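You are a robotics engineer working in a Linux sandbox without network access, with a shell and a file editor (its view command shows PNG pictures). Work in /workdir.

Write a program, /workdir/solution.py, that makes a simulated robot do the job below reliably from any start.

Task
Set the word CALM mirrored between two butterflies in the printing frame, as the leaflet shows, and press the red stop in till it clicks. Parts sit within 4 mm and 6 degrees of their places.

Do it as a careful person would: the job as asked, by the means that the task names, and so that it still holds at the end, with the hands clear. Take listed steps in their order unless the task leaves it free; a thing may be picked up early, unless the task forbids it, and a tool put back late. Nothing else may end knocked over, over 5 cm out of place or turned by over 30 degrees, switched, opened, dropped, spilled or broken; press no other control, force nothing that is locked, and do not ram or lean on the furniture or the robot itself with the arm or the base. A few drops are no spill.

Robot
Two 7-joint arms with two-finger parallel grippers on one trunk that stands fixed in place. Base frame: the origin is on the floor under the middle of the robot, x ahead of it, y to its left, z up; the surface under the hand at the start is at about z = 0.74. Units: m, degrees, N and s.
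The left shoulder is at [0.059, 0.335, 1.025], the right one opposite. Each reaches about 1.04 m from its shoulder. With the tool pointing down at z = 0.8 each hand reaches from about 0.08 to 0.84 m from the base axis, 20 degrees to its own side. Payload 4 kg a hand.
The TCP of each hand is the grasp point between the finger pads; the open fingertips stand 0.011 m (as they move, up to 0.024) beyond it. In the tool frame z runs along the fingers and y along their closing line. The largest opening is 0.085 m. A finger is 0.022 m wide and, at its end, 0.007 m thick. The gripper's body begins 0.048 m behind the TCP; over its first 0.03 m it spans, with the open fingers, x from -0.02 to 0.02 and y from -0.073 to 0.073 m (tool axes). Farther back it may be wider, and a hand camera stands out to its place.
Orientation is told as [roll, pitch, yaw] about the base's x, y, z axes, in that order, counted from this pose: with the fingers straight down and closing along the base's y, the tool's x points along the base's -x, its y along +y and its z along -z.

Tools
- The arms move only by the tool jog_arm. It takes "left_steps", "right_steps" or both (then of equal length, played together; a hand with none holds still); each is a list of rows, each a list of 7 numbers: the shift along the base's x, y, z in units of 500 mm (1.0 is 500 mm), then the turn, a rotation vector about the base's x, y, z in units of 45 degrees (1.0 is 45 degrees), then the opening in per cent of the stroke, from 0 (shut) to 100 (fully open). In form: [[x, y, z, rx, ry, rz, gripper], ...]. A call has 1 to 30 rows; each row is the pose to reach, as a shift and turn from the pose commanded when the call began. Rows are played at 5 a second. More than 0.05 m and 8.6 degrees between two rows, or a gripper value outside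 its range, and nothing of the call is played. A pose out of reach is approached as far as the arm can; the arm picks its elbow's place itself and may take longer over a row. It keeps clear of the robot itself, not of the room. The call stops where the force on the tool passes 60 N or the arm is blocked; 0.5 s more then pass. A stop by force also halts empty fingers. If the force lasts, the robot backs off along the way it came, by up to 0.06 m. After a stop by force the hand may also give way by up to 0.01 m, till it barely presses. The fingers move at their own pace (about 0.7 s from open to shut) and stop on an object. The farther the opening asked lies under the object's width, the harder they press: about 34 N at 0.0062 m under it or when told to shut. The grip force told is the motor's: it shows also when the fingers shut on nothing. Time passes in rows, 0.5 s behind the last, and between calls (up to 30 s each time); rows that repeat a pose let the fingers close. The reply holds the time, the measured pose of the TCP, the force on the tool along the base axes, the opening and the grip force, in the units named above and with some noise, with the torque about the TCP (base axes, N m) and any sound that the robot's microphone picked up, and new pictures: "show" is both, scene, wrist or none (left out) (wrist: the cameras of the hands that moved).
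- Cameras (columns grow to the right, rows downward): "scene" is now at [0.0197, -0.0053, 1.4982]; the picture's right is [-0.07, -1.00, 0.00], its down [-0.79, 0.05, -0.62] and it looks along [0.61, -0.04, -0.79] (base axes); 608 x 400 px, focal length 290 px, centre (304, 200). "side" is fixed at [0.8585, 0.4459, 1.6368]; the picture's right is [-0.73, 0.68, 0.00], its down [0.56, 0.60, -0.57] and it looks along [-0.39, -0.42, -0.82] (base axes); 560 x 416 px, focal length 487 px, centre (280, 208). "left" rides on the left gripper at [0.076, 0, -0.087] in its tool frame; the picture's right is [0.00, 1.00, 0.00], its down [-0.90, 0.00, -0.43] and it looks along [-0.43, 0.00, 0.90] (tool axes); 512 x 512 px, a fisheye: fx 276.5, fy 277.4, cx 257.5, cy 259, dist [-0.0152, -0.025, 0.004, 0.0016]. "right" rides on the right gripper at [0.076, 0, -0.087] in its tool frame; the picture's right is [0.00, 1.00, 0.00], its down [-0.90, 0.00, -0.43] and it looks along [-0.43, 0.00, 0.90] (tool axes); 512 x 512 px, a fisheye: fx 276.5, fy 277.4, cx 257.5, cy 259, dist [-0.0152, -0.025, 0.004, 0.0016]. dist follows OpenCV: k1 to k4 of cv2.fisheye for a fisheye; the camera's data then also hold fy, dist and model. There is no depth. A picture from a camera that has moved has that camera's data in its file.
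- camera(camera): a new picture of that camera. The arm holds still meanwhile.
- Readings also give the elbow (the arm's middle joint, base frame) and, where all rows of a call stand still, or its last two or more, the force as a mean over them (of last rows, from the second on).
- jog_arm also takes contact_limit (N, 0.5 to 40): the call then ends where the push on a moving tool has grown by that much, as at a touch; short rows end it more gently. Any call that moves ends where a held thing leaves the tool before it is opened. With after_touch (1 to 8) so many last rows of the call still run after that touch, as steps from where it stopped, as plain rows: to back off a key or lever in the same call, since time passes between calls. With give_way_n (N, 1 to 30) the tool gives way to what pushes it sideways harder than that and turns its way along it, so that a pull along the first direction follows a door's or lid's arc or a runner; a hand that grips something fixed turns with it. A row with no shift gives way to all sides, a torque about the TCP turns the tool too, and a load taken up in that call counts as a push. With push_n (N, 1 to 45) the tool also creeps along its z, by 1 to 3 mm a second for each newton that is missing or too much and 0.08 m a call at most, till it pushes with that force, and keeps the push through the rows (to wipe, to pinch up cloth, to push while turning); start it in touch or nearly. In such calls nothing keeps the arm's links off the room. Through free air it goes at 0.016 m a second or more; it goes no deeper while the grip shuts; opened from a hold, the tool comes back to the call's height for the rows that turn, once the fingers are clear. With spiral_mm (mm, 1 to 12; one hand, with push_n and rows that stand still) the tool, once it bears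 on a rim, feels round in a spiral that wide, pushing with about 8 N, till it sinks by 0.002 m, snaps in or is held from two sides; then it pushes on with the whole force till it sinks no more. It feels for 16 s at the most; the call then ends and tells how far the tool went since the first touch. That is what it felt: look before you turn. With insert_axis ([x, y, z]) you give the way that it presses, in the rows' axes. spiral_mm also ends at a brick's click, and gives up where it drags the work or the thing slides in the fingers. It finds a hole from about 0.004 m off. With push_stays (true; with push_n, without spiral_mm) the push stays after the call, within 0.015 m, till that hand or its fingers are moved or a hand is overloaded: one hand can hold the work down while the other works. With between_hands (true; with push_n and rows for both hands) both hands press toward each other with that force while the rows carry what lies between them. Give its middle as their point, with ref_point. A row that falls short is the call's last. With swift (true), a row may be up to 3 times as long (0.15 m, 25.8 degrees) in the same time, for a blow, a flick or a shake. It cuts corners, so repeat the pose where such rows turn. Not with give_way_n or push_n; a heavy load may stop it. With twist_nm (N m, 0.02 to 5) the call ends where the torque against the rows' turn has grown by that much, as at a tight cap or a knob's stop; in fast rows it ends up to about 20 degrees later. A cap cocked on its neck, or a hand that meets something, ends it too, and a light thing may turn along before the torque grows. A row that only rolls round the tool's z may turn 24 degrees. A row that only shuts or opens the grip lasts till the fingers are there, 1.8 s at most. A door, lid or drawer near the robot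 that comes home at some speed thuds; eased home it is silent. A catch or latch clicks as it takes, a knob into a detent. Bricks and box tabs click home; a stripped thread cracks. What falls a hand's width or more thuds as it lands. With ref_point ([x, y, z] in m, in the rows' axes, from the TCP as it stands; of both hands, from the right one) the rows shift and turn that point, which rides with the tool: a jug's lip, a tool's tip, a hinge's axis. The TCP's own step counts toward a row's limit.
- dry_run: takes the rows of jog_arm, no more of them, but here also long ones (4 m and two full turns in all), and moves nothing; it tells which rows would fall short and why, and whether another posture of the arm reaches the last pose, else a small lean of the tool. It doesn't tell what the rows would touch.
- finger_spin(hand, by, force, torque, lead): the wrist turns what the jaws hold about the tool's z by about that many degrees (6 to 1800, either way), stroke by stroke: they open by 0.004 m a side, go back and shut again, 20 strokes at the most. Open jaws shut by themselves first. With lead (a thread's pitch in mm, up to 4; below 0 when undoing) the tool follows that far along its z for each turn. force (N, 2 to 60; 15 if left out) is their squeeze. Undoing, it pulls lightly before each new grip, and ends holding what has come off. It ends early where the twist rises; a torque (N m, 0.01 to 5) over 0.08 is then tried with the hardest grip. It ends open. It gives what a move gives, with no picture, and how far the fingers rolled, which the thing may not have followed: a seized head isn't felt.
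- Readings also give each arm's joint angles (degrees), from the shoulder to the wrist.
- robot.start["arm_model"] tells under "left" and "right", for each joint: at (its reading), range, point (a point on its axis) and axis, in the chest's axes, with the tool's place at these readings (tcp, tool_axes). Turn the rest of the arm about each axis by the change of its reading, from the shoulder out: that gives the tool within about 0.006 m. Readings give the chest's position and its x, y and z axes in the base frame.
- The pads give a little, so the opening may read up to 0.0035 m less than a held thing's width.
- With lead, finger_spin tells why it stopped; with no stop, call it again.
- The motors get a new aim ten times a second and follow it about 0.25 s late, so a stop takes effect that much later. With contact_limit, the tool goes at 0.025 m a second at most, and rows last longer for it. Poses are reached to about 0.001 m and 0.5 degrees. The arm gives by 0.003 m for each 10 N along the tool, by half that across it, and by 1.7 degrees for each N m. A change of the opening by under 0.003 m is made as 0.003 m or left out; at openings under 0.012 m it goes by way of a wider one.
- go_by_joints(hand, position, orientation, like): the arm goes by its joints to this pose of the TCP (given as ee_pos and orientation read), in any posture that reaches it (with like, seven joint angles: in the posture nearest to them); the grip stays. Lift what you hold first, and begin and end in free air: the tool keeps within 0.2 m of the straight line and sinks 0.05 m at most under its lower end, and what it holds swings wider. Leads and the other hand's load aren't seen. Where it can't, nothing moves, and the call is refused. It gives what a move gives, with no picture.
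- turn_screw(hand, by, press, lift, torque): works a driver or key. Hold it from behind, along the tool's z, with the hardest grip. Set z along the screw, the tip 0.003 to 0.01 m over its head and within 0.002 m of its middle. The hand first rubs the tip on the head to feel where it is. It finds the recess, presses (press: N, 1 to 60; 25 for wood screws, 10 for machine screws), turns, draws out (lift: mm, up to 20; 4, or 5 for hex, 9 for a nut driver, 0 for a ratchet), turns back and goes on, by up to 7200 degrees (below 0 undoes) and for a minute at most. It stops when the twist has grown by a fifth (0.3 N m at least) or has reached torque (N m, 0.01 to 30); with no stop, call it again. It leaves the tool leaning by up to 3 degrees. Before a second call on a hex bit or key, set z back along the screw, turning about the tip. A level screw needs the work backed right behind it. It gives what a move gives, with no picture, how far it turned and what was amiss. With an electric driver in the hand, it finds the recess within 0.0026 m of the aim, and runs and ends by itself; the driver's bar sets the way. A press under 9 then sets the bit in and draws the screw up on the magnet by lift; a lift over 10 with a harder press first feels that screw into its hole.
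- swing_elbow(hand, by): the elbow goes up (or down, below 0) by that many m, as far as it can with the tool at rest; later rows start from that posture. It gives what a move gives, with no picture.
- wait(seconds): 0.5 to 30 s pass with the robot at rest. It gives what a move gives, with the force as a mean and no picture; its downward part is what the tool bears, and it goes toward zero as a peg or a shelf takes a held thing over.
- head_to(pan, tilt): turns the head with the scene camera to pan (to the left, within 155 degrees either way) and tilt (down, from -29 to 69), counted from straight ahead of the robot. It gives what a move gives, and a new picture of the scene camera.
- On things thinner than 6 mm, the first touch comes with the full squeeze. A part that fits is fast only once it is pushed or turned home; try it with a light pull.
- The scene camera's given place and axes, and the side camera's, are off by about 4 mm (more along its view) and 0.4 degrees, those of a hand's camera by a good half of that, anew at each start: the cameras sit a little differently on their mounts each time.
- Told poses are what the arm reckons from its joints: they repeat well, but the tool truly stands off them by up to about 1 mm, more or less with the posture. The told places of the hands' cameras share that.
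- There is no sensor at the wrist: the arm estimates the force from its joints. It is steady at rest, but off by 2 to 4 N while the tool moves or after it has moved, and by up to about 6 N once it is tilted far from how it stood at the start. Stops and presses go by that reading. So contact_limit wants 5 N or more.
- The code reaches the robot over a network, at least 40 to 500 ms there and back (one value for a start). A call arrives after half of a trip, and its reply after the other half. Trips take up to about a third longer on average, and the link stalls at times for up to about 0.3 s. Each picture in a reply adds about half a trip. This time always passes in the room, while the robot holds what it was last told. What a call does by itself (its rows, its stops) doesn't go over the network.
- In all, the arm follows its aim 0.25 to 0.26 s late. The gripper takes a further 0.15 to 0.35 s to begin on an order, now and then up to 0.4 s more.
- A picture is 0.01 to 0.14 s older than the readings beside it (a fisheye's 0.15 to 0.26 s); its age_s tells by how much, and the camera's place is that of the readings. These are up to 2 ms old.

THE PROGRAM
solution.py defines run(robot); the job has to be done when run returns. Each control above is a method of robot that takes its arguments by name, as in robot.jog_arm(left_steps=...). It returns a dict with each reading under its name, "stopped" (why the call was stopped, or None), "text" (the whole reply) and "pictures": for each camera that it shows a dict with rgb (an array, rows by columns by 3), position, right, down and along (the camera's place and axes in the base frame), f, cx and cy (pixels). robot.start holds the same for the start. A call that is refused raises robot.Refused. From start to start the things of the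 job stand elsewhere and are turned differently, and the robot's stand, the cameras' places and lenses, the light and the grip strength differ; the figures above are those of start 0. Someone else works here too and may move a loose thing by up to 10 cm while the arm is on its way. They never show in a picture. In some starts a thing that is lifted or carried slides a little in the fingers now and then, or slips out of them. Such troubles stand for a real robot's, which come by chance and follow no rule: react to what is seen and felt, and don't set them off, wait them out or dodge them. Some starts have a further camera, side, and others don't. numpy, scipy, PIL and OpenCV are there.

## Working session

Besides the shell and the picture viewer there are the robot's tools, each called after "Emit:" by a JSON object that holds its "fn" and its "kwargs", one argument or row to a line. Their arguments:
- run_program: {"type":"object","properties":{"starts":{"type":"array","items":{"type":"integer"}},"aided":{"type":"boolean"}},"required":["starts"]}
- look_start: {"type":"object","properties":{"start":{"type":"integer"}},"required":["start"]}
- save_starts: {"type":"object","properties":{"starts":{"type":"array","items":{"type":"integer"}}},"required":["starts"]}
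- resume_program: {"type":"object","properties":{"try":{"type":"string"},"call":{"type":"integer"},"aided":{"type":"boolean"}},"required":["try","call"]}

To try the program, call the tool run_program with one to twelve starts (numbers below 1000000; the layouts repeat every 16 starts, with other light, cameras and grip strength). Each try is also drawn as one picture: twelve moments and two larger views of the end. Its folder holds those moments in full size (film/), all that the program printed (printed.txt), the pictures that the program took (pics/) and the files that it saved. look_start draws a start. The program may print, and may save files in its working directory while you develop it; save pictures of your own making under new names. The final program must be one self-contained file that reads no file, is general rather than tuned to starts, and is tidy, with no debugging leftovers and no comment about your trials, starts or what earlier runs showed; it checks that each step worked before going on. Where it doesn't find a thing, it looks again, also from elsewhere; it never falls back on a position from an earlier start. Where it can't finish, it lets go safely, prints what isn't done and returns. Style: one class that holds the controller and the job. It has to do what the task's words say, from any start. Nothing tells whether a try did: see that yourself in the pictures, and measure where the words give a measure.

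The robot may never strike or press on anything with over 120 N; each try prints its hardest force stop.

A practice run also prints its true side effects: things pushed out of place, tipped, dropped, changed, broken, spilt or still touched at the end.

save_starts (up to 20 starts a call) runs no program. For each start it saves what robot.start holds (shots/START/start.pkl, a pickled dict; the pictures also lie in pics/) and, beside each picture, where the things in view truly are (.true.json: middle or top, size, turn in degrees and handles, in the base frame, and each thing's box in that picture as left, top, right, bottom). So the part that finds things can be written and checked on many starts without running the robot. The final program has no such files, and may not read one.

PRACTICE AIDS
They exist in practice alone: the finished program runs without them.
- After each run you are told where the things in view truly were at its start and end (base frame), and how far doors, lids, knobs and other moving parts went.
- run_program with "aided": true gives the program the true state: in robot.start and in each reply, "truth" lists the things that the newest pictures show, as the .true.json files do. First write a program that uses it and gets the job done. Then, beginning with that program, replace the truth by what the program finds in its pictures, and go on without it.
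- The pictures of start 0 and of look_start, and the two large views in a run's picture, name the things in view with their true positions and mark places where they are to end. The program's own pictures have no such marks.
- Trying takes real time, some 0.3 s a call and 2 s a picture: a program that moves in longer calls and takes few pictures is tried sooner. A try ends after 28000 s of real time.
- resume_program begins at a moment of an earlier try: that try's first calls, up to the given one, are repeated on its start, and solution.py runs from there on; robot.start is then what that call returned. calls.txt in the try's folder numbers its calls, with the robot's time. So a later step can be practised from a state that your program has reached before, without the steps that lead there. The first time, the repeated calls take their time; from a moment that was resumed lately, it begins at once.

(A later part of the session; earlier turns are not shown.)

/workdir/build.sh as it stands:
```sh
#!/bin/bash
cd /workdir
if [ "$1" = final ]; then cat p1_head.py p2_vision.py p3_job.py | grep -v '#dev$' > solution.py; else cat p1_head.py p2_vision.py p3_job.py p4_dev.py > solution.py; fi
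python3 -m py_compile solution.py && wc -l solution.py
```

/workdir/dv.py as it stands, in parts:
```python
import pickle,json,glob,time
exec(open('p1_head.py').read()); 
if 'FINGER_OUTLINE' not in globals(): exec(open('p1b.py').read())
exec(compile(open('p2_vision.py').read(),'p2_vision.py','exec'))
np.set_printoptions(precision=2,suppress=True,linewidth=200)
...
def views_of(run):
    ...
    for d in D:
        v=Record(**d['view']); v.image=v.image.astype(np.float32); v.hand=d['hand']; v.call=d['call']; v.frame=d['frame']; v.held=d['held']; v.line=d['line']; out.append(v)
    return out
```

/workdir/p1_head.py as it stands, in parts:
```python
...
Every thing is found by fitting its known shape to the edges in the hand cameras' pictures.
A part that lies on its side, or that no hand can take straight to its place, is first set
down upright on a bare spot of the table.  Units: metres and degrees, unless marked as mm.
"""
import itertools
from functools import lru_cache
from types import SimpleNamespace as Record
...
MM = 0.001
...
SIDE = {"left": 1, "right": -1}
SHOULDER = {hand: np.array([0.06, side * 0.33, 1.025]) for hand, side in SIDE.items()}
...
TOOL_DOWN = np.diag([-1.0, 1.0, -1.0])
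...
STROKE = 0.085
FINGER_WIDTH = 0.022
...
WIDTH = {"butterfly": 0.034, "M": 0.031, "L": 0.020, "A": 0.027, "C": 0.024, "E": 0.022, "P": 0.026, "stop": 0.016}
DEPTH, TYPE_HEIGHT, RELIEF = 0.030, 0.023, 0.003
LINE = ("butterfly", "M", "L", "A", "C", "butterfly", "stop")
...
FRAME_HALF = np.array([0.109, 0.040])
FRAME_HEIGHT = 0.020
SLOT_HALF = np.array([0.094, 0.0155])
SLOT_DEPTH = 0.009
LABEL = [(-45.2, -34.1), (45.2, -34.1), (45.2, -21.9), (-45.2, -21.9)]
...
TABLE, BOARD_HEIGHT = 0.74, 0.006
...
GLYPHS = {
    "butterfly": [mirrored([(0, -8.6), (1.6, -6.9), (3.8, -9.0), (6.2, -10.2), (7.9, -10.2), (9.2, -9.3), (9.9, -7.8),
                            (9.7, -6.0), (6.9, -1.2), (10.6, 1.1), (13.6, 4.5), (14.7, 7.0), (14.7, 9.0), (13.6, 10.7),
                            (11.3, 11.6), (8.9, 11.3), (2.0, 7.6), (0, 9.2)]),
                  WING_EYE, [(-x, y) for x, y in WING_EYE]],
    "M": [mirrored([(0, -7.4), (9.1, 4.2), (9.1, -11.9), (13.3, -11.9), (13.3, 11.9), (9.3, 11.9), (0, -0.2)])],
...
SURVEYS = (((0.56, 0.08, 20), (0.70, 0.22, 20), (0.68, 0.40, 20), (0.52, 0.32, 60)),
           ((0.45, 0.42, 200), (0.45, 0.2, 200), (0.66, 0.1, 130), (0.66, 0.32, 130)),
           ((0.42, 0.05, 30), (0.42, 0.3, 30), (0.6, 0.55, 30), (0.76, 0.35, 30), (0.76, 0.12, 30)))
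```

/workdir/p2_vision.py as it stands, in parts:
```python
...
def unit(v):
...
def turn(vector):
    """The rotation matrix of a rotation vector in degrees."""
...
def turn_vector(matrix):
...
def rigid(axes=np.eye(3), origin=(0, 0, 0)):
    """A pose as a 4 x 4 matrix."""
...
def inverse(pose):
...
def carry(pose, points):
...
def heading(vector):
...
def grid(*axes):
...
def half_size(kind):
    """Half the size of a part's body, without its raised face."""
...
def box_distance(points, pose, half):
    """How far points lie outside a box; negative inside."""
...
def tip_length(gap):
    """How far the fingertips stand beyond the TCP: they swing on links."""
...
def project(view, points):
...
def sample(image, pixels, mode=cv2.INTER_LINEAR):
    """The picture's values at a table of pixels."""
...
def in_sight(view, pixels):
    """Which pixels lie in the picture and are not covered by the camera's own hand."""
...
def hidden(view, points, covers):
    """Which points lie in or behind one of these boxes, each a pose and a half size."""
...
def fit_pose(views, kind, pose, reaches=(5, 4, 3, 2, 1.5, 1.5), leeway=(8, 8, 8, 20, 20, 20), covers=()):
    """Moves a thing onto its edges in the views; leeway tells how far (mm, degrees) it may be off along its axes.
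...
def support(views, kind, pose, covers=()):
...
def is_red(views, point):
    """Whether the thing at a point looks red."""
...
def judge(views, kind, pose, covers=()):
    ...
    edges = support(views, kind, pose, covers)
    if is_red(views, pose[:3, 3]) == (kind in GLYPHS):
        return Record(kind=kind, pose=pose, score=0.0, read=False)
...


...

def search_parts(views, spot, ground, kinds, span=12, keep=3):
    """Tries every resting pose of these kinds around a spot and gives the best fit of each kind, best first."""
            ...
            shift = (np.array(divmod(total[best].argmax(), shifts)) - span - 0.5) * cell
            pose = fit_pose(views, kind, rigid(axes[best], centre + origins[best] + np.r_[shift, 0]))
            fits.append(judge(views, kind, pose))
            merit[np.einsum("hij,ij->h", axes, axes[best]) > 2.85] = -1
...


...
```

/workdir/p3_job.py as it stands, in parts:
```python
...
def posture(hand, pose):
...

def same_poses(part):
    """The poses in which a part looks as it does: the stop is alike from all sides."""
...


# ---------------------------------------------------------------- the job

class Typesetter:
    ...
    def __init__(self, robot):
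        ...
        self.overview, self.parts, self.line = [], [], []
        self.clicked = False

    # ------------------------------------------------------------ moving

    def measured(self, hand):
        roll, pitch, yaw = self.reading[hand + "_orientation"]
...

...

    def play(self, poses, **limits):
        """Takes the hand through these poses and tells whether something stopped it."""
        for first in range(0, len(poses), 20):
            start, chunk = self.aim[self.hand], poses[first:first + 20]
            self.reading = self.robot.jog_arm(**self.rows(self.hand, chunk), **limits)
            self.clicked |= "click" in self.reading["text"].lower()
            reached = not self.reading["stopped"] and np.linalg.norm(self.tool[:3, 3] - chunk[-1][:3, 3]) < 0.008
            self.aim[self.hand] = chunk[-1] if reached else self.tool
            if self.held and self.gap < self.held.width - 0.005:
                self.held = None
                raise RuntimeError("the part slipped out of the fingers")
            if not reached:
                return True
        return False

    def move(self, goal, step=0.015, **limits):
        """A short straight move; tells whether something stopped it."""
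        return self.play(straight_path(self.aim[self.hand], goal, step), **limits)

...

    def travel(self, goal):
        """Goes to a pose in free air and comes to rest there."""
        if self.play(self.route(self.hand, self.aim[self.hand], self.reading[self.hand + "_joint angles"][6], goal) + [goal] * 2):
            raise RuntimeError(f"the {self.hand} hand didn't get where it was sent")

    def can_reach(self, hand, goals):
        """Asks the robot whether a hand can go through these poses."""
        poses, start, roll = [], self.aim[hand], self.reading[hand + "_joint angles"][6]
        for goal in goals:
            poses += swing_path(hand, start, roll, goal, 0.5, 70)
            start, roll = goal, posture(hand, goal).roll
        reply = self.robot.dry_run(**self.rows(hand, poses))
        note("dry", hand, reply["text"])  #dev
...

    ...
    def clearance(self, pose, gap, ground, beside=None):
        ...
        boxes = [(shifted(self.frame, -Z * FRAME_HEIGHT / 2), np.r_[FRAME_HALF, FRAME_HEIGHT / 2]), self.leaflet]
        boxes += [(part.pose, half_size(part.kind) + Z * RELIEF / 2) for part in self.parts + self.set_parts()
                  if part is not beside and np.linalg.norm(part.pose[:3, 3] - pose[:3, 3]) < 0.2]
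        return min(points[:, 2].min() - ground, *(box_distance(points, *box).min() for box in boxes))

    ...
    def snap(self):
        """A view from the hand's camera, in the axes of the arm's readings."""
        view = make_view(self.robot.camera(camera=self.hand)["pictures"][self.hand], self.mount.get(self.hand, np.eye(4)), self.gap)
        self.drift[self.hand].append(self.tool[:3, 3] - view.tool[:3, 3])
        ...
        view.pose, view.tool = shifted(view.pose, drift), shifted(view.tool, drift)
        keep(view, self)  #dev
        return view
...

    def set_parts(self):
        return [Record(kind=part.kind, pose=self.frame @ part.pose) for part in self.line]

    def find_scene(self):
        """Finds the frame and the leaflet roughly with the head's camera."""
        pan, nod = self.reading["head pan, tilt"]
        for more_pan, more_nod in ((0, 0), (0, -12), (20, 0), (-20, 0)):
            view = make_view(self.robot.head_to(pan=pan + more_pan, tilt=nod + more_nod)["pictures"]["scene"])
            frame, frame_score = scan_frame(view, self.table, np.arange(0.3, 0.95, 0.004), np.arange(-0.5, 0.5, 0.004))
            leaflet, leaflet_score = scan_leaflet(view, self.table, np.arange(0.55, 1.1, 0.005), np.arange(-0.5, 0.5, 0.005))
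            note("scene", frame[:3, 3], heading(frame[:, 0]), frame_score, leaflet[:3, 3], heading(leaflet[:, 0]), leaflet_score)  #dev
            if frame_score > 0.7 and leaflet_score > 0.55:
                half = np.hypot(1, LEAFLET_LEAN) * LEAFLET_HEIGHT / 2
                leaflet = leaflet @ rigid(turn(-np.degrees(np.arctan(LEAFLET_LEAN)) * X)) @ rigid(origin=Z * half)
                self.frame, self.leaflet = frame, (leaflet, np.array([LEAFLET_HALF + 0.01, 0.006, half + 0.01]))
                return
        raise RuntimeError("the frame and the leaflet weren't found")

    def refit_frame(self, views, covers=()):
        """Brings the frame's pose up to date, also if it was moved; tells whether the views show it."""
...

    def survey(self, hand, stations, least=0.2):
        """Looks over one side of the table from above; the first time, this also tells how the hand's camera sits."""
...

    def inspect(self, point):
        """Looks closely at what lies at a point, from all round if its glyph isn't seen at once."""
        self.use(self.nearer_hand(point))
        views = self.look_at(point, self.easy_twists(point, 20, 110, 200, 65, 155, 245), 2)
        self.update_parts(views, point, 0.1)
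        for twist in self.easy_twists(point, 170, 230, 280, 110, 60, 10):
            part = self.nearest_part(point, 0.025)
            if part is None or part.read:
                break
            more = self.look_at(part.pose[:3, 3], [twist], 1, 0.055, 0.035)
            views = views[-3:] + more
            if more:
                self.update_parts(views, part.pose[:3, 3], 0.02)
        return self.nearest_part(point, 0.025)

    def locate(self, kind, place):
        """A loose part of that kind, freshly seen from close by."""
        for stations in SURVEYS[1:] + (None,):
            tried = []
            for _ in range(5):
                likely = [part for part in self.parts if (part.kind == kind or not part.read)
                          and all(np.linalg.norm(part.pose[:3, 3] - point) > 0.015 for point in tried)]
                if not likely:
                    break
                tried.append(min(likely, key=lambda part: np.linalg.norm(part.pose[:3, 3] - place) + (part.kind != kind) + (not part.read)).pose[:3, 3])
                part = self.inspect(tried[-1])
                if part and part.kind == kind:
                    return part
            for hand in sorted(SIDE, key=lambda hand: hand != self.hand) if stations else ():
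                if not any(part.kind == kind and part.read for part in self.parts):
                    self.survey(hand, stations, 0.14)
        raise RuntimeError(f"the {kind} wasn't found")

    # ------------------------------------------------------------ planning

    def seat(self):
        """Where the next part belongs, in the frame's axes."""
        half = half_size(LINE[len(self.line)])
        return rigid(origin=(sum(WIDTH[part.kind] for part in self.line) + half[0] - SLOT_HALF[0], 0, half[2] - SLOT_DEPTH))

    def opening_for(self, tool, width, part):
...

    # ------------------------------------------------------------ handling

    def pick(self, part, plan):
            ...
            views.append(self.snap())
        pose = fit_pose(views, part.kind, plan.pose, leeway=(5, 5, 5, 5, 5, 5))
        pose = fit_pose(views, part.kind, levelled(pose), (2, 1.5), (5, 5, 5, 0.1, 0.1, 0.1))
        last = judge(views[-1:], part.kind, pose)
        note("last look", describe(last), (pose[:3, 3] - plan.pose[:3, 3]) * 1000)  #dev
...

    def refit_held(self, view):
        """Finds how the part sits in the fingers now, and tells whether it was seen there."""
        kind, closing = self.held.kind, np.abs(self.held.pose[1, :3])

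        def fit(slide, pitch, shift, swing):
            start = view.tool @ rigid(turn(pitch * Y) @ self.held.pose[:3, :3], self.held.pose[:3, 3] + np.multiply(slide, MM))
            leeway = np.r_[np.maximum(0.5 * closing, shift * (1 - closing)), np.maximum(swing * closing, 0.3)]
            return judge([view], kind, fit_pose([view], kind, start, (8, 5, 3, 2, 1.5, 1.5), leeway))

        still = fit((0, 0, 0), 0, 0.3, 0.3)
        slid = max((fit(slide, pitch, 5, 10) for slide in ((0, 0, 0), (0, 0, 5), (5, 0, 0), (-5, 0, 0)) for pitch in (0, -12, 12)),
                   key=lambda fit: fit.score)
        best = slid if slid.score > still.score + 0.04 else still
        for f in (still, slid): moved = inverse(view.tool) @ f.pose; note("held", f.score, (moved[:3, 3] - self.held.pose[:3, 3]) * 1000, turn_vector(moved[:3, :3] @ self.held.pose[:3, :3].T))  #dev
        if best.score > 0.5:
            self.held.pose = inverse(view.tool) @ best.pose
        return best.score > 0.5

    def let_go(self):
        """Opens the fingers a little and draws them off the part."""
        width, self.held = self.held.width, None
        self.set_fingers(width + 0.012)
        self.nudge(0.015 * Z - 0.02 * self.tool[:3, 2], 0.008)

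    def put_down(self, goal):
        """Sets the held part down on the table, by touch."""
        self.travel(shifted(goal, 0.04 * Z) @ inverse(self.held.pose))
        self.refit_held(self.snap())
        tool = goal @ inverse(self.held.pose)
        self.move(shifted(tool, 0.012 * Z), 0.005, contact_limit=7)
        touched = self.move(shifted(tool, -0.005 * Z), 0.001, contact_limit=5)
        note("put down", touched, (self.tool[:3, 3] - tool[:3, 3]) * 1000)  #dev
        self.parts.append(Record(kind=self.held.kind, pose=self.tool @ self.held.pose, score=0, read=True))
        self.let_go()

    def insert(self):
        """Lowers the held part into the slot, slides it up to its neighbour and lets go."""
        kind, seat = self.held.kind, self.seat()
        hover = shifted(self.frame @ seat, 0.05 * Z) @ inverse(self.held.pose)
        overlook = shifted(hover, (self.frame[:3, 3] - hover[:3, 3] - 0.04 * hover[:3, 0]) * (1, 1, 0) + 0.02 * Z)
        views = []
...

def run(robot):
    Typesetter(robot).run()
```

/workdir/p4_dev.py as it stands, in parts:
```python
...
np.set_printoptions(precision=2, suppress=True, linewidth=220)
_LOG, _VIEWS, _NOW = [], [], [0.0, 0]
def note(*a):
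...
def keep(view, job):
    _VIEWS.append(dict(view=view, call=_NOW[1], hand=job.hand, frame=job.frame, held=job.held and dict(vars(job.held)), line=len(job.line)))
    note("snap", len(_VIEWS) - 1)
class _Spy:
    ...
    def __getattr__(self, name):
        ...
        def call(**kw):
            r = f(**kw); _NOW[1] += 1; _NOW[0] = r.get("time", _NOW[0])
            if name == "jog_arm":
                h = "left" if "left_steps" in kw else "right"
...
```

Emit:
{"fn": "resume_program", "kwargs": {
  "try": "011_start3",
  "call": 219
}}

```text
start 3: the program ran to its end; ended at 432 s after 12 calls; force stops 0; side effects: none; picture: runs/017_start3/film.png
truly, at the start (base frame, m): printing frame middle [0.657, 0.018, 0.75], turned -2.0 degrees; butterfly ornament middle [0.619, 0.201, 0.758], turned 56.0 degrees; letter m block middle [0.652, 0.359, 0.758], turned -103.0 degrees; letter l block middle [0.76, -0.27, 0.758], turned 166.0 degrees; letter a block middle [0.712, 0.166, 0.758], turned 103.0 degrees; letter c block middle [0.59, -0.379, 0.758], turned -34.0 degrees; butterfly ornament middle [0.583, -0.253, 0.758], turned 12.0 degrees; end stop middle [0.631, -0.44, 0.757], turned -89.0 degrees; sorts board middle [0.679, -0.358, 0.743], turned -89.0 degrees; letter p block middle [0.735, -0.382, 0.758], turned -85.0 degrees; type board middle [0.697, 0.25, 0.743], turned -95.0 degrees; letter e block middle [0.748, 0.265, 0.758], turned -100.0 degrees
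truly, at the end (base frame, m): printing frame middle [0.656, 0.018, 0.75], turned -2.0 degrees; butterfly ornament middle [0.579, 0.02, 0.762], turned -2.0 degrees; letter m block middle [0.612, 0.019, 0.762], turned -2.0 degrees; letter l block middle [0.637, 0.019, 0.762], turned -2.0 degrees; letter a block middle [0.661, 0.018, 0.762], turned -2.0 degrees; letter c block middle [0.686, 0.017, 0.762], turned -2.0 degrees; butterfly ornament middle [0.715, 0.017, 0.762], turned -2.0 degrees; end stop middle [0.742, 0.015, 0.762], turned 178.0 degrees; wood type leaflet middle [0.954, -0.1, 0.873], turned -97.0 degrees; type board middle [0.697, 0.25, 0.743], turned -95.0 degrees; letter e block middle [0.748, 0.265, 0.758], turned -100.0 degrees; sorts board middle [0.679, -0.358, 0.743], turned -89.0 degrees; letter p block middle [0.735, -0.382, 0.758], turned -85.0 degrees
0 [742.6  22.  799.8] [0.6, 0.2, 2.5] [] None
8 [742.   21.2 799.3] [0.9, 0.8, 7.7] [] None
12 [742.5  20.8 798.8] [1.0, 0.6, 11.8] [] None
16 [741.4  21.6 798.1] [0.9, 0.6, 15.5] ['heard: snap'] snap
20 [741.3  21.6 798. ] [0.4, 0.0, 20.1] [] None
25 [741.2  21.6 797.9] [-0.6, -0.2, 26.0] [] None
30 [741.1  21.5 797.8] [-2.5, -0.8, 32.0] [] None
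0 [741.3  21.6 798. ] [-0.3, 0.7, 22.1] [] None
1 [741.5  21.6 798.1] [0.7, 0.0, 13.0] [] None
2 [741.6  21.4 798.3] [0.7, 0.3, 4.3] [] None
3 [743.7  21.7 805.6] [0.4, -0.1, 0.8] [] None
4 [746.5  23.7 815.5] [-0.5, -0.5, 0.1] [] None
5 [749.   24.5 824.9] [0.0, -0.1, 0.2] [] None
```

```bash
cd /workdir && cp p3_job.py p3_old.py && python3 - <<'EOF'
import re
h=open('p1_head.py').read()
h=h.replace("SLOT_DEPTH = 0.009","SLOT_DEPTH = 0.010")
h=h.replace('''A part that lies on its side, or that no hand can take straight to its place, is first set
down upright on a bare spot of the table.  Units: metres and degrees, unless marked as mm.''','''A part that lies on its side, or that no hand can take straight to its place, is first set
down upright on a bare spot of the table.  The stop looks alike from both ends but clicks only
one way up, so it is turned over if it stays silent.  Units: metres and degrees, unless marked as mm.''')
open('p1_head.py','w').write(h)

v=open('p2_vision.py').read()
v=v.replace('''    if is_red(views, pose[:3, 3]) == (kind in GLYPHS):''','''    if is_red(views, pose[:3, 3] + 0.007 * Z) == (kind in GLYPHS):''')
v=v.replace('''def search_parts(views, spot, ground, kinds, span=12, keep=3):''','''def search_parts(views, spot, ground, kinds, covers=(), span=12, keep=3):''')
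v=v.replace('''np.r_[shift, 0]))
            fits.append(judge(views, kind, pose))''','''np.r_[shift, 0]), covers=covers)
            fits.append(judge(views, kind, pose, covers))''')
v+='''

def unevenness(views, centre, covers=()):
    """How much the ground's colour varies round a point: under 0.2 where it is bare and no board's edge is near."""
    points = 0.003 * grid(range(-12, 13), range(-12, 13), [0])
    points, spreads = centre + points[np.linalg.norm(points, axis=1) < 0.036], []
    for view in views:
        pixels = project(view, points)
        seen = in_sight(view, pixels) & ~hidden(view, points, [(pose, half + 0.004) for pose, half in covers])
        if seen.mean() > (0.2 if covers else 0.9):
            colour = np.log(sample(cv2.blur(view.image, (5, 5)), pixels[None, seen])[0] + 8)
            spreads.append(np.ptp(np.percentile(colour[:, 0] - colour[:, 2], (3, 97))))
    return np.median(spreads) if spreads else 1.0
'''
open('p2_vision.py','w').write(v)

s=open('p3_job.py').read()
def rep(a,b,count=1):
    global s
    assert s.count(a)>=1,a
    s=s.replace(a,b)
def block(start,end,new):
    global s
    i=s.index(start); j=s.index(end,i)
    s=s[:i]+new+s[j:]

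block("def same_poses(part):","# ---------------------------------------------------------------- the job",'''def twins(kind, pose, axes=(Z,)):
    """The pose and, for the stop, those that look the same: half a turn round these axes."""
    return [pose] + [pose @ rigid(turn(180 * axis)) for axis in axes if kind not in GLYPHS]


def box_of(part):
    return part.pose, half_size(part.kind) + Z * (RELIEF / 2 if part.kind in GLYPHS else 0)


''')
rep('''        self.clicked = False

''','''        self.stop_top, self.clicked = np.zeros(3), False

''')
block("    def measured(self, hand):","    def measured(self, hand):",'''    def call(self, control, **arguments):
        """Runs one of the robot's controls and listens for a click."""
        reply = getattr(self.robot, control)(**arguments)
        self.clicked |= any(sound in str(reply.get("heard")) for sound in ("snap", "click"))
        return reply

''')
block("    def play(self, poses, **limits):","    def move(self",'''    def play(self, poses, **limits):
        """Takes the hand through these poses and tells whether something stopped it."""
        for first in range(0, len(poses), 20):
            chunk = poses[first:first + 20]
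            self.reading = self.call("jog_arm", **self.rows(self.hand, chunk), **limits)
            stopped = self.reading["stopped"]
            self.aim[self.hand] = self.tool if stopped else chunk[-1]
            if self.held and (self.gap < self.held.width - 0.005 or "left the tool" in str(stopped)):
                kind = self.held.kind
                self.release()
                self.parts[-1].pose[2, 3] = self.ground(self.parts[-1].pose[:3, 3]) + TYPE_HEIGHT / 2
                raise RuntimeError(f"the {kind} slipped out of the fingers")
            if stopped:
                return True
        return False

''')
block("    def travel(self, goal):","    def can_reach(",'''    def travel(self, goal):
        """Goes to a pose in free air and comes to rest there."""
        for _ in range(2):
            if self.play(self.route(self.hand, self.aim[self.hand], self.reading[self.hand + "_joint angles"][6], goal) + [goal] * 2):
                break
            if np.linalg.norm(self.tool[:3, 3] - goal[:3, 3]) < 0.006:
                return
            self.aim[self.hand] = self.tool
        raise RuntimeError(f"the {self.hand} hand didn't get where it was sent")

''')
rep('reply = self.robot.dry_run(**self.rows(hand, poses))','reply = self.call("dry_run", **self.rows(hand, poses))')
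rep('''        boxes += [(part.pose, half_size(part.kind) + Z * RELIEF / 2) for part in self.parts + self.set_parts()
                  if part''','''        boxes += [box_of(part) for part in self.parts + self.set_parts()
                  if part''')
rep('self.robot.camera(camera=self.hand)["pictures"]','self.call("camera", camera=self.hand)["pictures"]')
rep('self.robot.head_to(pan=pan + more_pan, tilt=nod + more_nod)','self.call("head_to", pan=pan + more_pan, tilt=nod + more_nod)')
rep('''        keep(view, self)  #dev''','''        keep(view, self)  #dev''')
block("    def set_parts(self):","    def find_scene(",'''    def set_parts(self):
        return [Record(kind=kind, pose=self.frame @ self.seat(index)) for index, kind in enumerate(self.line)]

    def covers(self):
        """The boxes that may hide a loose part: the frame's four walls and the parts that are set."""
        boxes = [(pose, half - 0.7 * MM) for pose, half in map(box_of, self.set_parts())]
        for axis, side in itertools.product(np.eye(2), (1, -1)):
            middle, half = side * axis * (FRAME_HALF + SLOT_HALF) / 2, FRAME_HALF - axis * (FRAME_HALF + SLOT_HALF) / 2
            boxes.append((self.frame @ rigid(origin=np.r_[middle, -FRAME_HEIGHT / 2]), np.r_[half, FRAME_HEIGHT / 2 - 0.5 * MM]))
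        return boxes

    def ground(self, point):
        """About how high the foot of a part lies there: on the table or a board, or on the frame or in its slot."""
        on_frame = (np.abs(carry(inverse(self.frame), point)[:2]) < FRAME_HALF).all()
        return self.frame[2, 3] - SLOT_DEPTH / 2 if on_frame else self.table + BOARD_HEIGHT / 2

''')
block("    def refit_frame(self","    def survey(self",'''    def refit_frame(self, views):
        """Brings the frame's pose up to date, also if it was moved; tells whether the views show it."""
        start, steps = self.frame, np.arange(-0.14, 0.14, 0.003)
        for reaches in ((4, 3, 2, 1.5, 1.5), (12, 8, 5, 3, 2, 1.5, 1.5)):
            covers = [(start @ inverse(self.frame) @ pose, half) for pose, half in map(box_of, self.set_parts())]
            if self.held:
                covers += [(view.tool @ self.held.pose, half_size(self.held.kind) + MM) for view in views]
            pose = fit_pose(views, "frame", rigid(turn(heading(start[:, 0]) * Z), start[:3, 3]), reaches, (8, 8, 0.5, 0.02, 0.02, 5), covers)
            score = support(views, "frame", pose, covers).all
            note("frame", pose[:3, 3] * 1000, heading(pose[:, 0]), score)  #dev
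            if score > 0.62:
                self.frame = pose
                return True
            start = scan_frame(views[0], self.table, self.frame[0, 3] + steps, self.frame[1, 3] + steps)[0]
        return False

    def add_part(self, found):
        """Takes the best of these fits into the list of loose parts, if it is good and shows a thing not yet known."""
        note("  found", [describe(fit) for fit in found[:2]])  #dev
        if found and found[0].score > 0.57:
            if all(np.linalg.norm(found[0].pose[:3, 3] - part.pose[:3, 3]) > 0.017 for part in self.parts + self.set_parts()):
                found[0].pose = levelled(found[0].pose)
                self.parts.append(found[0])

    def update_parts(self, views, centre, radius, least=0.2):
        """Brings the list of loose parts up to date as far as the views show them round a centre."""
        def shown(point):
            near = np.linalg.norm((point - centre)[:2]) < radius
            return [view for view in views if near and in_sight(view, project(view, point + 0.012 * grid((-1, 1), (-1, 1), [0]))).all()]

        known, covers = [part for part in self.parts if shown(part.pose[:3, 3])], self.covers()
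        self.parts = [part for part in self.parts if not shown(part.pose[:3, 3])]
        for part in known:
            spot = part.pose[:3, 3]
            fit = judge(shown(spot), part.kind, fit_pose(shown(spot), part.kind, part.pose, covers=covers), covers)
            self.add_part([fit] if fit.read and fit.score > 0.7 else search_parts(shown(spot), spot, self.ground(spot), WIDTH, covers))
        steps = np.arange(-radius - 0.04, radius + 0.04, 0.002)
        masks = [(shifted(self.frame, -0.008 * Z), np.r_[FRAME_HALF + 0.004, 0.014]), (self.leaflet[0], self.leaflet[1] + 0.012)]
        for spot in find_spots(views, self.table, centre[0] + steps, centre[1] + steps, masks + covers, least)[:20]:
            if shown(spot) and all(np.linalg.norm((spot - part.pose[:3, 3])[:2]) > 0.022 for part in self.parts):
                self.add_part(search_parts(shown(spot), spot, self.ground(spot), WIDTH, covers))

    def search_frame(self, kind):
        """Looks for a part on the frame and close beside it, where it doesn't stand out from the ground."""
        self.use(self.nearer_hand(self.frame[:3, 3]))
        views = self.look_at(self.frame[:3, 3], self.easy_twists(self.frame[:3, 3], 20, 200, 110, 65, 155, 245), 3, 0.11)
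        if views and self.refit_frame(views):
            spots = carry(self.frame, 0.032 * grid(range(-4, 5), range(-2, 3), [0]))
            found = [fit for spot in spots for fit in search_parts(views, spot, self.ground(spot), [kind], self.covers())]
            for fit in sorted(found, key=lambda fit: -fit.score)[:3]:
                self.add_part([fit])

''')
block("    def inspect(self","    # ------------------------------------------------------------ planning",'''    def inspect(self, point):
        """Looks closely at what lies at a point, from all round if its glyph isn't seen at once."""
        self.use(self.nearer_hand(point))
        views = self.look_at(point, self.easy_twists(point, 20, 110, 200, 65, 155, 245), 2)
        self.update_parts(views, point, 0.1)
        for twist in self.easy_twists(point, 170, 230, 280, 110, 60, 10):
            part = self.nearest_part(point, 0.025)
            if part is None or part.read:
                break
            more = self.look_at(part.pose[:3, 3], [twist], 1, 0.055, 0.035)
            views = views[-3:] + more
            if more:
                self.update_parts(views, part.pose[:3, 3], 0.02)
        part = self.nearest_part(point, 0.025)
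        if part:
            foot = part.pose[:3, 3] - Z * (np.abs(part.pose[2, :3]) @ half_size(part.kind))
            bare = foot[2] < self.table + BOARD_HEIGHT / 2 and unevenness(views, foot, [box_of(part)]) < 0.2
            note("inspected", describe(part), foot[2], unevenness(views, foot, [box_of(part)]))  #dev
            part.ground = self.table + (0 if bare else BOARD_HEIGHT)
        return part

    def locate(self, kind, place):
        """A loose part of that kind, freshly seen from close by."""
        searches = [partial(self.search_frame, kind)]
        searches += [partial(self.survey, hand, stations, 0.14) for stations in SURVEYS[1:] + SURVEYS[:1]
                     for hand in sorted(SIDE, key=lambda hand: hand != self.hand)]
        tried = []
        for _ in range(25):
            likely = [part for part in self.parts if part.kind == kind or not part.read]
            likely = [part for part in likely if sum(np.linalg.norm(part.pose[:3, 3] - point) < 0.015 for point in tried) < 1 + (part.kind == kind)]
            if likely:
                tried.append(min(likely, key=lambda part: np.linalg.norm(part.pose[:3, 3] - place) + (part.kind != kind) + (not part.read)).pose[:3, 3])
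                part = self.inspect(tried[-1])
                if part and part.kind == kind:
                    return part
            elif searches:
                searches.pop(0)()
        raise RuntimeError(f"the {kind} wasn't found")

''')
block("    def seat(self):","    # ------------------------------------------------------------ handling",'''    def seat(self, index=None):
        """Where a part of the line belongs (the next one, if none is named), in the frame's axes."""
        index = len(self.line) if index is None else index
        half = half_size(LINE[index])
        return rigid(origin=(sum(WIDTH[kind] for kind in LINE[:index]) + half[0] - SLOT_HALF[0], 0, half[2] - SLOT_DEPTH))

    def poses_of(self, part):
        """The poses that a part may be in, with the stop's top at the end where it is thought to be."""
        poses = twins(part.kind, part.pose, (X, Y, Z))
        return [pose for pose in poses if pose[:3, 2] @ self.stop_top > 0.3] or poses

    def opening_for(self, tool, width, part):
        """The opening with which the fingers get round a part, and what its narrowness costs; None if they don't."""
        shut = self.clearance(tool, width, part.ground, part)
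        for cost, extra in enumerate((0.018, 0.012, 0.008, 0.005)):
            least = (1.9 - 0.3 * cost) * MM
            if shut > least and self.clearance(tool, width + extra, part.ground, part) > least:
                return width + extra, 0.3 * cost
        return None

    def plans_to_set(self, part, poses):
        """The ways to take a part by its top, between front and back, straight to its place."""
        half, seat, plans = half_size(part.kind), self.frame @ self.seat(), []
        for pose, flip, pitch in itertools.product(poses, (1, -1), (0, -10, 10, -20, 20, -30, 30)):
            lean = np.radians(pitch)
            depth = 2 * half[2] - SLOT_DEPTH - max(0.002, FINGER_WIDTH / 2 * abs(np.sin(lean)))
            beside = FINGER_WIDTH / 2 / np.cos(lean) + depth * max(np.tan(-lean), 0) + 0.002 - half[0]
            grip = grip_pose(part.kind, flip * Y, turn(pitch * Y) @ -Z, np.array([max(beside, 0), 0, half[2] - depth]))
            if tilt(pose) > 40 or (pose @ grip)[2, 2] > -0.7:
                continue
            for hand in SIDE:
                strain = max(posture(hand, pose @ grip).strain, posture(hand, seat @ grip).strain)
                clear = strain < 1 and box_distance(carry(seat @ grip, hand_points(DEPTH)), *self.leaflet).min() > 0.008
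                opening = clear and self.opening_for(pose @ grip, DEPTH, part)
                if opening:
                    cost = 2 * strain ** 2 + (pitch / 20) ** 2 + opening[1] + 0.3 * (hand != self.hand)
                    plans.append(Record(hand=hand, pose=pose, grip=grip, width=DEPTH, opening=opening[0], goal=seat, to_frame=True, cost=cost))
        return sorted(plans, key=lambda plan: plan.cost)

    def bare_spots(self, part):
        """Spots on the near side of the table where a part can be set down, the best first."""
        spots = []
        for x, y in grid(np.arange(0.40, 0.57, 0.04), self.frame[1, 3] + np.arange(-0.2, 0.21, 0.05)):
            spot = np.array([x, y, self.table])
            room = min([box_distance(spot, self.frame, np.r_[FRAME_HALF, FRAME_HEIGHT])]
                       + [np.linalg.norm(spot - other.pose[:3, 3]) - 0.02 for other in self.parts if other is not part])
            if room > 0.05:
                spots.append((5 * max(unevenness(self.overview, spot), 0.15) - 10 * min(room, 0.1) + 2 * abs(y), spot))
        return [spot for _, spot in sorted(spots, key=lambda pair: pair[0])]

    def resting_places(self, part):
        """Poses in which a part can be set down, each with the cost of getting it to its place from there."""
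        places = []
        for (index, spot), up, yaw in itertools.product(enumerate(self.bare_spots(part)[:2]), (Z, X, -X, Y, -Y), range(0, 360, 30)):
            pose = rigid(turn(yaw * Z) @ turn(90 * np.cross(up, Z)), spot + Z * (abs(up) @ half_size(part.kind)))
            if up[2]:
                later = self.plans_to_set(Record(kind=part.kind, ground=self.table), twins(part.kind, pose))
                cost = later[0].cost if later else 9
            else:
                grips = [grip_pose(part.kind, flip * np.cross(up, Z), -unit(up + Z), 0 * Z) for flip in (1, -1)]
                cost = 10 + 2 * min(posture(hand, pose @ grip).strain for hand in SIDE for grip in grips) ** 2
            places.append(Record(pose=pose, up=up, cost=cost + 0.3 * index))
        return places

    def best_place(self, hand, grip, places, part):
        """The cheapest of these places at which a hand with that grip can set a part down, and its cost."""
        options = [(place.cost + 2 * strain ** 2, place.pose) for place in places
                   if grip[:3, 2] @ place.up < -0.49 and (strain := posture(hand, place.pose @ grip).strain) < 1]
        return next(((cost, pose) for cost, pose in sorted(options, key=lambda option: option[0])
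                     if self.clearance(pose @ grip, 0.05, self.table - 0.02, part) > 2 * MM), None)

    def firm_grip(self, part, pose, closing, approach, up):
        """The grip from that direction that has most of the pads on a part, and has room both now and with that face up."""
        half, across = half_size(part.kind), np.cross(closing, approach)
        axes, width = np.array([across, closing, approach]), 2 * abs(closing @ half)
        tips = grid((0, -4, 4, -8, 8), [0], range(6, -9, -2)) * MM @ axes
        corners = tips[:, None] + grid((-FINGER_WIDTH / 2, FINGER_WIDTH / 2), (-width / 2 - 0.012, width / 2 + 0.012), [0]) @ axes
        pads = tips[:, None] + grid(np.linspace(-0.01, 0.01, 11), [0], np.linspace(-0.019, -0.001, 10)) @ axes
        share = (np.abs(pads) < half).all(2).mean(1)
        usable = (share > 0.15) & (carry(pose, corners)[..., 2].min(1) > part.ground + 0.003) & ((corners @ up).min(1) > 0.003 - abs(up) @ half)
        for index in sorted(np.flatnonzero(usable), key=lambda index: 15 * abs(tips[index] @ across) - share[index]):
            grip = grip_pose(part.kind, closing, approach, tips[index])
            opening = self.opening_for(pose @ grip, width, part)
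            if opening:
                return Record(pose=pose, grip=grip, width=width, opening=opening[0], to_frame=False, cost=0.5 / share[index] + opening[1])
        return None

    def plans_to_stage(self, part, poses):
        """The ways to set a part down on a bare spot, turned so that it is nearer to going into the frame."""
        places, plans = self.resting_places(part), []
        for pose, closing, pitch, up in itertools.product(poses, (X, -X, Y, -Y, Z, -Z), range(0, 360, 15), (Z, X, -X, Y, -Y)):
            approach = turn(pitch * closing) @ np.roll(closing, 1)
            if abs(closing @ pose[2, :3]) < 0.5 and approach @ pose[2, :3] < -0.49 and approach @ up < -0.49:
                plan = self.firm_grip(part, pose, closing, approach, up)
                for hand in SIDE if plan else ():
                    strain = posture(hand, pose @ plan.grip).strain
                    place = strain < 1 and self.best_place(hand, plan.grip, [place for place in places if place.up @ up > 0], part)
                    if place:
                        cost = plan.cost + place[0] + 2 * strain ** 2 + 0.3 * (hand != self.hand)
                        plans.append(Record(**{**vars(plan), "hand": hand, "goal": place[1], "cost": cost}))
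        return sorted(plans, key=lambda plan: plan.cost)

    def choose_plan(self, part):
        for planner in (self.plans_to_set, self.plans_to_stage)[0 if part.read else 1:]:
            for plan in planner(part, self.poses_of(part))[:8]:
                self.use(plan.hand)
                if self.can_reach(plan.hand, [plan.pose @ plan.grip, plan.goal @ plan.grip]):
                    note("plan", plan.hand, plan.to_frame, plan.cost, plan.opening, "grip", plan.grip[:3, 1], plan.grip[:3, 2], plan.grip[:3, 3] * 1000, plan.goal[:3, 3], plan.goal[2, :3])  #dev
                    return plan
        raise RuntimeError(f"no hand can take the {part.kind}")

''')
rep('''        pose = fit_pose(views, part.kind, plan.pose, leeway=(5, 5, 5, 5, 5, 5))
        pose = fit_pose(views, part.kind, levelled(pose), (2, 1.5), (5, 5, 5, 0.1, 0.1, 0.1))
        last = judge(views[-1:], part.kind, pose)''','''        pose = fit_pose(views, part.kind, plan.pose, leeway=(5, 5, 5, 5, 5, 5), covers=self.covers())
        pose = fit_pose(views, part.kind, levelled(pose), (2, 1.5), (5, 5, 5, 0.1, 0.1, 0.1), self.covers())
        last = judge(views[-1:], part.kind, pose, self.covers())''')
block("    def refit_held(self","def run(robot):",'''    def refit_held(self, view):
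        """Finds how the part sits in the fingers now, and tells whether it was seen there."""
        kind, held = self.held.kind, self.held.pose

        def fit(slide, pitch, across, along, swing):
            start = view.tool @ rigid(turn(pitch * Y) @ held[:3, :3], held[:3, 3] + np.multiply(slide, MM))
            leeway = np.sqrt(np.r_[np.square((across, 0.5, along)) @ held[:3, :3] ** 2, np.square((0.05, swing, 0.05)) @ held[:3, :3] ** 2])
            return judge([view], kind, fit_pose([view], kind, start, (8, 5, 3, 2, 1.5, 1.5), leeway))

        sunk = max((fit((0, 0, slide), 0, 0.2, 3, 0.05) for slide in (0, 4)), key=lambda fit: fit.score)
        swung = max((fit(slide, pitch, 5, 5, 10) for slide in ((0, 0, 0), (0, 0, 5), (5, 0, 0), (-5, 0, 0)) for pitch in (0, -12, 12)),
                    key=lambda fit: fit.score)
        apart = inverse(sunk.pose) @ swung.pose
        differs = np.linalg.norm(apart[:3, 3]) > 0.004 or np.linalg.norm(turn_vector(apart[:3, :3])) > 5
        best = swung if differs and swung.score > sunk.score + 0.05 else sunk
        for f in (sunk, swung): moved = inverse(view.tool) @ f.pose; note("held", f is best, f.score, (moved[:3, 3] - self.held.pose[:3, 3]) * 1000, turn_vector(moved[:3, :3] @ self.held.pose[:3, :3].T))  #dev
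        if best.score > 0.45:
            self.held.pose = inverse(view.tool) @ best.pose
        return best.score > 0.45

    def release(self):
        """Counts the held part among the loose ones again, where it is now."""
        part, self.held = Record(kind=self.held.kind, pose=self.tool @ self.held.pose, score=0, read=True), None
        self.parts.append(part)
        if part.kind == "stop":
            self.stop_top = part.pose[:3, 2]

    def let_go(self):
        """Opens the fingers a little and draws them off whatever is between them."""
        if self.held:
            self.release()
        self.set_fingers(min(self.gap + 0.012, STROKE))
        self.nudge(0.015 * Z - 0.02 * self.tool[:3, 2], 0.008)

    def put_down(self, goal):
        """Sets the held part down on the table, by touch."""
        self.travel(shifted(goal, 0.04 * Z) @ inverse(self.held.pose))
        view = self.snap()
        self.refit_held(view)
        note("spot", unevenness([view], goal[:3, 3] * (1, 1, 0) + Z * self.table, [(view.tool @ self.held.pose, half_size(self.held.kind))]))  #dev
        tool = goal @ inverse(self.held.pose)
        if self.move(shifted(tool, 0.012 * Z), 0.005, contact_limit=7):
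            self.parts.append(Record(kind="butterfly", pose=goal, score=0, read=False))
            raise RuntimeError(f"something is in the way of the {self.held.kind}")
        touched = self.move(shifted(tool, -0.006 * Z), 0.001, contact_limit=5)
        note("put down", touched, (self.tool[:3, 3] - tool[:3, 3]) * 1000)  #dev
        self.let_go()

    def put_aside(self):
        """Frees the hand after something has gone wrong."""
        if not self.held:
            return self.let_go()
        self.nudge(0.03 * Z, 0.005)
        part = Record(kind=self.held.kind)
        place = self.best_place(self.hand, inverse(self.held.pose), self.resting_places(part), part)
        if place is None:
            raise RuntimeError(f"there is no room to put the {part.kind} down")
        return self.put_down(place[1])

    def insert(self):
        """Lowers the held part into the slot, slides it up to its neighbour and lets go."""
        kind, seat = self.held.kind, self.seat()
        hover = shifted(self.frame @ seat, 0.05 * Z) @ inverse(self.held.pose)
        overlook = shifted(hover, (self.frame[:3, 3] - hover[:3, 3] - 0.04 * hover[:3, 0]) * (1, 1, 0) + 0.02 * Z)
        views = []
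        if posture(self.hand, overlook).strain < 1 and self.clearance(overlook, DEPTH, self.table) > 0.012:
            self.travel(overlook)
            views.append(self.snap())
            self.refit_frame(views)
        self.travel(shifted(self.frame @ seat, 0.032 * Z) @ inverse(self.held.pose))
        views.append(self.snap())
        if not self.refit_held(views[-1]):
            raise RuntimeError(f"the {kind} wasn't seen in the fingers")
        if not self.refit_frame(views):
            raise RuntimeError("the frame wasn't seen")
        seat = self.frame @ seat

        def off_seat():
            return carry(inverse(seat), (self.tool @ self.held.pose)[:3, 3])

        def go(way, step, **limits):
            return self.nudge(seat[:3, :3] @ way, step, **limits)

        lowest = max(0, self.frame[2, 3] - carry(seat @ inverse(self.held.pose), hand_points(DEPTH))[:, 2].min())
        entry = np.array([0 if kind == "stop" else 0.003, 0, SLOT_DEPTH + 0.002])
        self.move(seat @ rigid(origin=(0.0035, 0, 0.028)) @ inverse(self.held.pose), 0.004)
        if go(np.array([0.0035, 0, SLOT_DEPTH + 0.005]) - off_seat(), 0.003, contact_limit=7):
            raise RuntimeError(f"the {kind} met something over the slot")
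        for along, aside in ((0, 0), (0, 0), (-1, 1), (-1, -1), (0, 2), (0, -2)):
            note("above", off_seat() * 1000, "lowest", lowest * 1000)  #dev
            go((entry + np.array([along, aside, 0]) * MM - off_seat()) * (0.9, 0.8, 1), 0.001, contact_limit=7)
            note("entry", off_seat() * 1000)  #dev
            stopped = go((lowest + 0.0025 - off_seat()[2]) * Z, 0.001, contact_limit=8)
            note("lowered", stopped, off_seat() * 1000)  #dev
            if off_seat()[2] < SLOT_DEPTH - 0.004:
                break
            go((SLOT_DEPTH + 0.005 - off_seat()[2]) * Z, 0.002)
        else:
            raise RuntimeError(f"the {kind} didn't go into the slot")
        if kind == "stop":
            go((0.002 - off_seat()[0]) * X, 0.001)
        else:
            go((-0.002 - off_seat()[0]) * X, 0.001)
            note("slid", off_seat() * 1000)  #dev
            go(0.001 * X, 0.001)
        stopped = go(-0.004 * Z, 0.001, contact_limit=5)
        note("seated", stopped, off_seat() * 1000)  #dev
        self.let_go()

    def sits(self, index, views):
        """Whether the views show a part of the line in its place, the right way round."""
        kind, seat, covers = LINE[index], self.frame @ self.seat(index), self.covers()
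        covers = covers[:index] + covers[index + (index < len(self.line)):]
        fit = judge(views, kind, fit_pose(views, kind, seat, leeway=(3, 0.5, 0.5, 0.5, 0.5, 0.5), covers=covers), covers)
        off = inverse(seat) @ fit.pose
        note("sits", index, describe(fit), off[:3, 3] * 1000, turn_vector(off[:3, :3]))  #dev
        return fit.score > 0.55 and np.linalg.norm(off[:3, 3] - X * MM) < 0.0035 and np.linalg.norm(turn_vector(off[:3, :3])) < 5

    def check_seat(self, index, views=()):
        """Looks at a part of the line, from more sides if need be; raises if it isn't in its place."""
        point = (self.frame @ self.seat(index))[:3, 3]
        for twist in self.easy_twists(point, 20, 110, 200, 65, 155):
            if views and self.refit_frame(views) is not None and self.sits(index, views):
                return
            views = self.look_at(point, [twist], 1)
        raise RuntimeError(f"the {LINE[index]} doesn't sit in its place")

    def pressing_pose(self):
        """The hand and the pose that put the lowest edge of the shut fingertips on the stop's top."""
        top = carry(self.frame, np.array([SLOT_HALF[0] - 0.008, 0, TYPE_HEIGHT - SLOT_DEPTH]))
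        tips = grid((-FINGER_WIDTH / 2, FINGER_WIDTH / 2), (-0.007, 0.007), [tip_length(0)])
        options = []
        for hand, twist, lean in itertools.product(SIDE, range(0, 360, 90), (0, 10, 20, 30, 40)):
            axes = turn(lean * unit(np.cross(top - SHOULDER[hand], Z))) @ self.frame[:3, :3] @ turn(twist * Z) @ TOOL_DOWN
            corners = tips @ axes.T
            pose = rigid(axes, top - corners[corners[:, 2] < corners[:, 2].min() + 0.001].mean(0))
            strain = posture(hand, pose).strain
            if strain < 1 and box_distance(carry(pose, hand_points(0)), *self.leaflet).min() > 0.01:
                options.append((2 * strain ** 2 + (lean / 15) ** 2 + 0.3 * (hand != self.hand) + 0.3 * (twist % 180 == 0), hand, pose))
        if not options:
            raise RuntimeError("no hand can press the stop")
        return min(options, key=lambda option: option[0])[1:]

    def press_stop(self):
        """Presses on the stop, harder and harder till it clicks; tells whether the fingertips stayed on it."""
        hand, pose = self.pressing_pose()
        self.use(hand)
        self.opening[hand] = 0.0
        self.travel(shifted(pose, 0.025 * Z))
        self.nudge(pose[:3, 3] - self.tool[:3, 3] + 0.008 * Z, 0.004, contact_limit=7)
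        self.nudge(pose[:3, 3] - self.tool[:3, 3] - 0.006 * Z, 0.001, contact_limit=5)
        # The arm yields outward under a push, so a way that leans toward the shoulder presses straight down.
        way = unit(0.3 * unit((SHOULDER[hand] - pose[:3, 3]) * (1, 1, 0)) - Z)
        for force in (10, 16, 22, 30):
            stayed = np.linalg.norm(self.tool[:3, 3] - pose[:3, 3]) < 0.006
            if stayed and not self.clicked:
                self.play([self.aim[hand]] * 6, push_n=force, insert_axis=way.tolist())
                note("press", force, (self.tool[:3, 3] - pose[:3, 3]) * 1000, self.clicked)  #dev
        self.nudge(-0.065 * way, 0.008)
        self.aim[hand] = self.tool
        return stayed

    # ------------------------------------------------------------ the steps

    def advance(self):
        """Brings the next part a step on: to a better place on the table, or into the frame for good."""
        index = len(self.line)
        note("=====", LINE[index], self.reading["time"])  #dev
        part = self.locate(LINE[index], (self.frame @ self.seat())[:3, 3])
        plan = self.choose_plan(part)
        self.pick(part, plan)
        if not plan.to_frame:
            self.put_down(plan.goal)
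            return
        self.clicked = False
        self.insert()
        self.opening[self.hand] = STROKE
        self.travel(shifted(self.aim[self.hand], 0.02 * Z))
        self.check_seat(index, [self.snap()])
        if part.kind == "stop":
            for _ in range(3):
                if self.clicked or self.press_stop():
                    break
            if not self.clicked:
                self.stop_top = -Z
                raise RuntimeError("the stop doesn't click this way up")
        self.parts.pop()
        self.line.append(part.kind)

    def set_next(self):
        """Gets the next part into the frame, beginning anew when a step goes wrong."""
        count, troubles = len(self.line), 0
        for _ in range(20):
            try:
                if self.held:
                    self.put_aside()
                self.advance()
            except (RuntimeError, self.robot.Refused) as trouble:
                print(f"Trying again: {trouble}.")
                note("TROUBLE", trouble)  #dev
                troubles += 1
                if troubles > 7:
                    break
                if not self.held:
                    self.let_go()
            if len(self.line) > count:
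                return
        raise RuntimeError(f"the {LINE[count]} couldn't be set")

    def check_line(self):
        views = self.look_at(self.frame[:3, 3], self.easy_twists(self.frame[:3, 3], 20, 110, 200, 65, 155), 2, 0.11)
        for index in range(len(LINE)):
            self.check_seat(index, views)

    def run(self):
        try:
            self.park()
            self.use("right")
            self.park()
            self.find_scene()
            for hand in ("right", "left"):
                self.survey(hand, SURVEYS[0])
            note("parts", *["\\n   " + describe(part) for part in self.parts])  #dev
            while len(self.line) < len(LINE):
                self.set_next()
            self.check_line()
            print("The line is set and the stop has clicked.")
        except (RuntimeError, self.robot.Refused) as trouble:
            print(f"Not done: {trouble}. Still to be set: {', '.join(LINE[len(self.line):]) or 'nothing'}.")
            note("GIVE UP", trouble)  #dev
        for step in (self.put_aside, self.park) if self.held else (self.park,):
            try:
                step()
            except (RuntimeError, self.robot.Refused) as trouble:
                print(f"While clearing the hands: {trouble}.")


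''')
open('p3_job.py','w').write(s)
h=open('p1_head.py').read().replace("from functools import lru_cache","from functools import lru_cache, partial"); open('p1_head.py','w').write(h)

d=open('p4_dev.py').read()
d=d.replace('_LOG, _VIEWS, _NOW = [], [], [0.0, 0]','_LOG, _VIEWS, _NOW, _TRUTH = [], [], [0.0, 0], [None]')
d=d.replace('line=len(job.line)))','line=len(job.line), truth=_TRUTH[0]))')
d=d.replace('''            if name == "jog_arm":''','''            _TRUTH[0] = r.get("truth")
            if r.get("heard"): note("HEARD", r["heard"])
            if name == "jog_arm":''')
open('p4_dev.py','w').write(d)
d=open('dv.py').read().replace("v.line=d['line'];","v.line=d['line']; v.truth=d.get('truth');"); open('dv.py','w').write(d)
EOF
./build.sh; python3 --version; nproc
```

```text
1393 solution.py
Python 3.13.15
2
```

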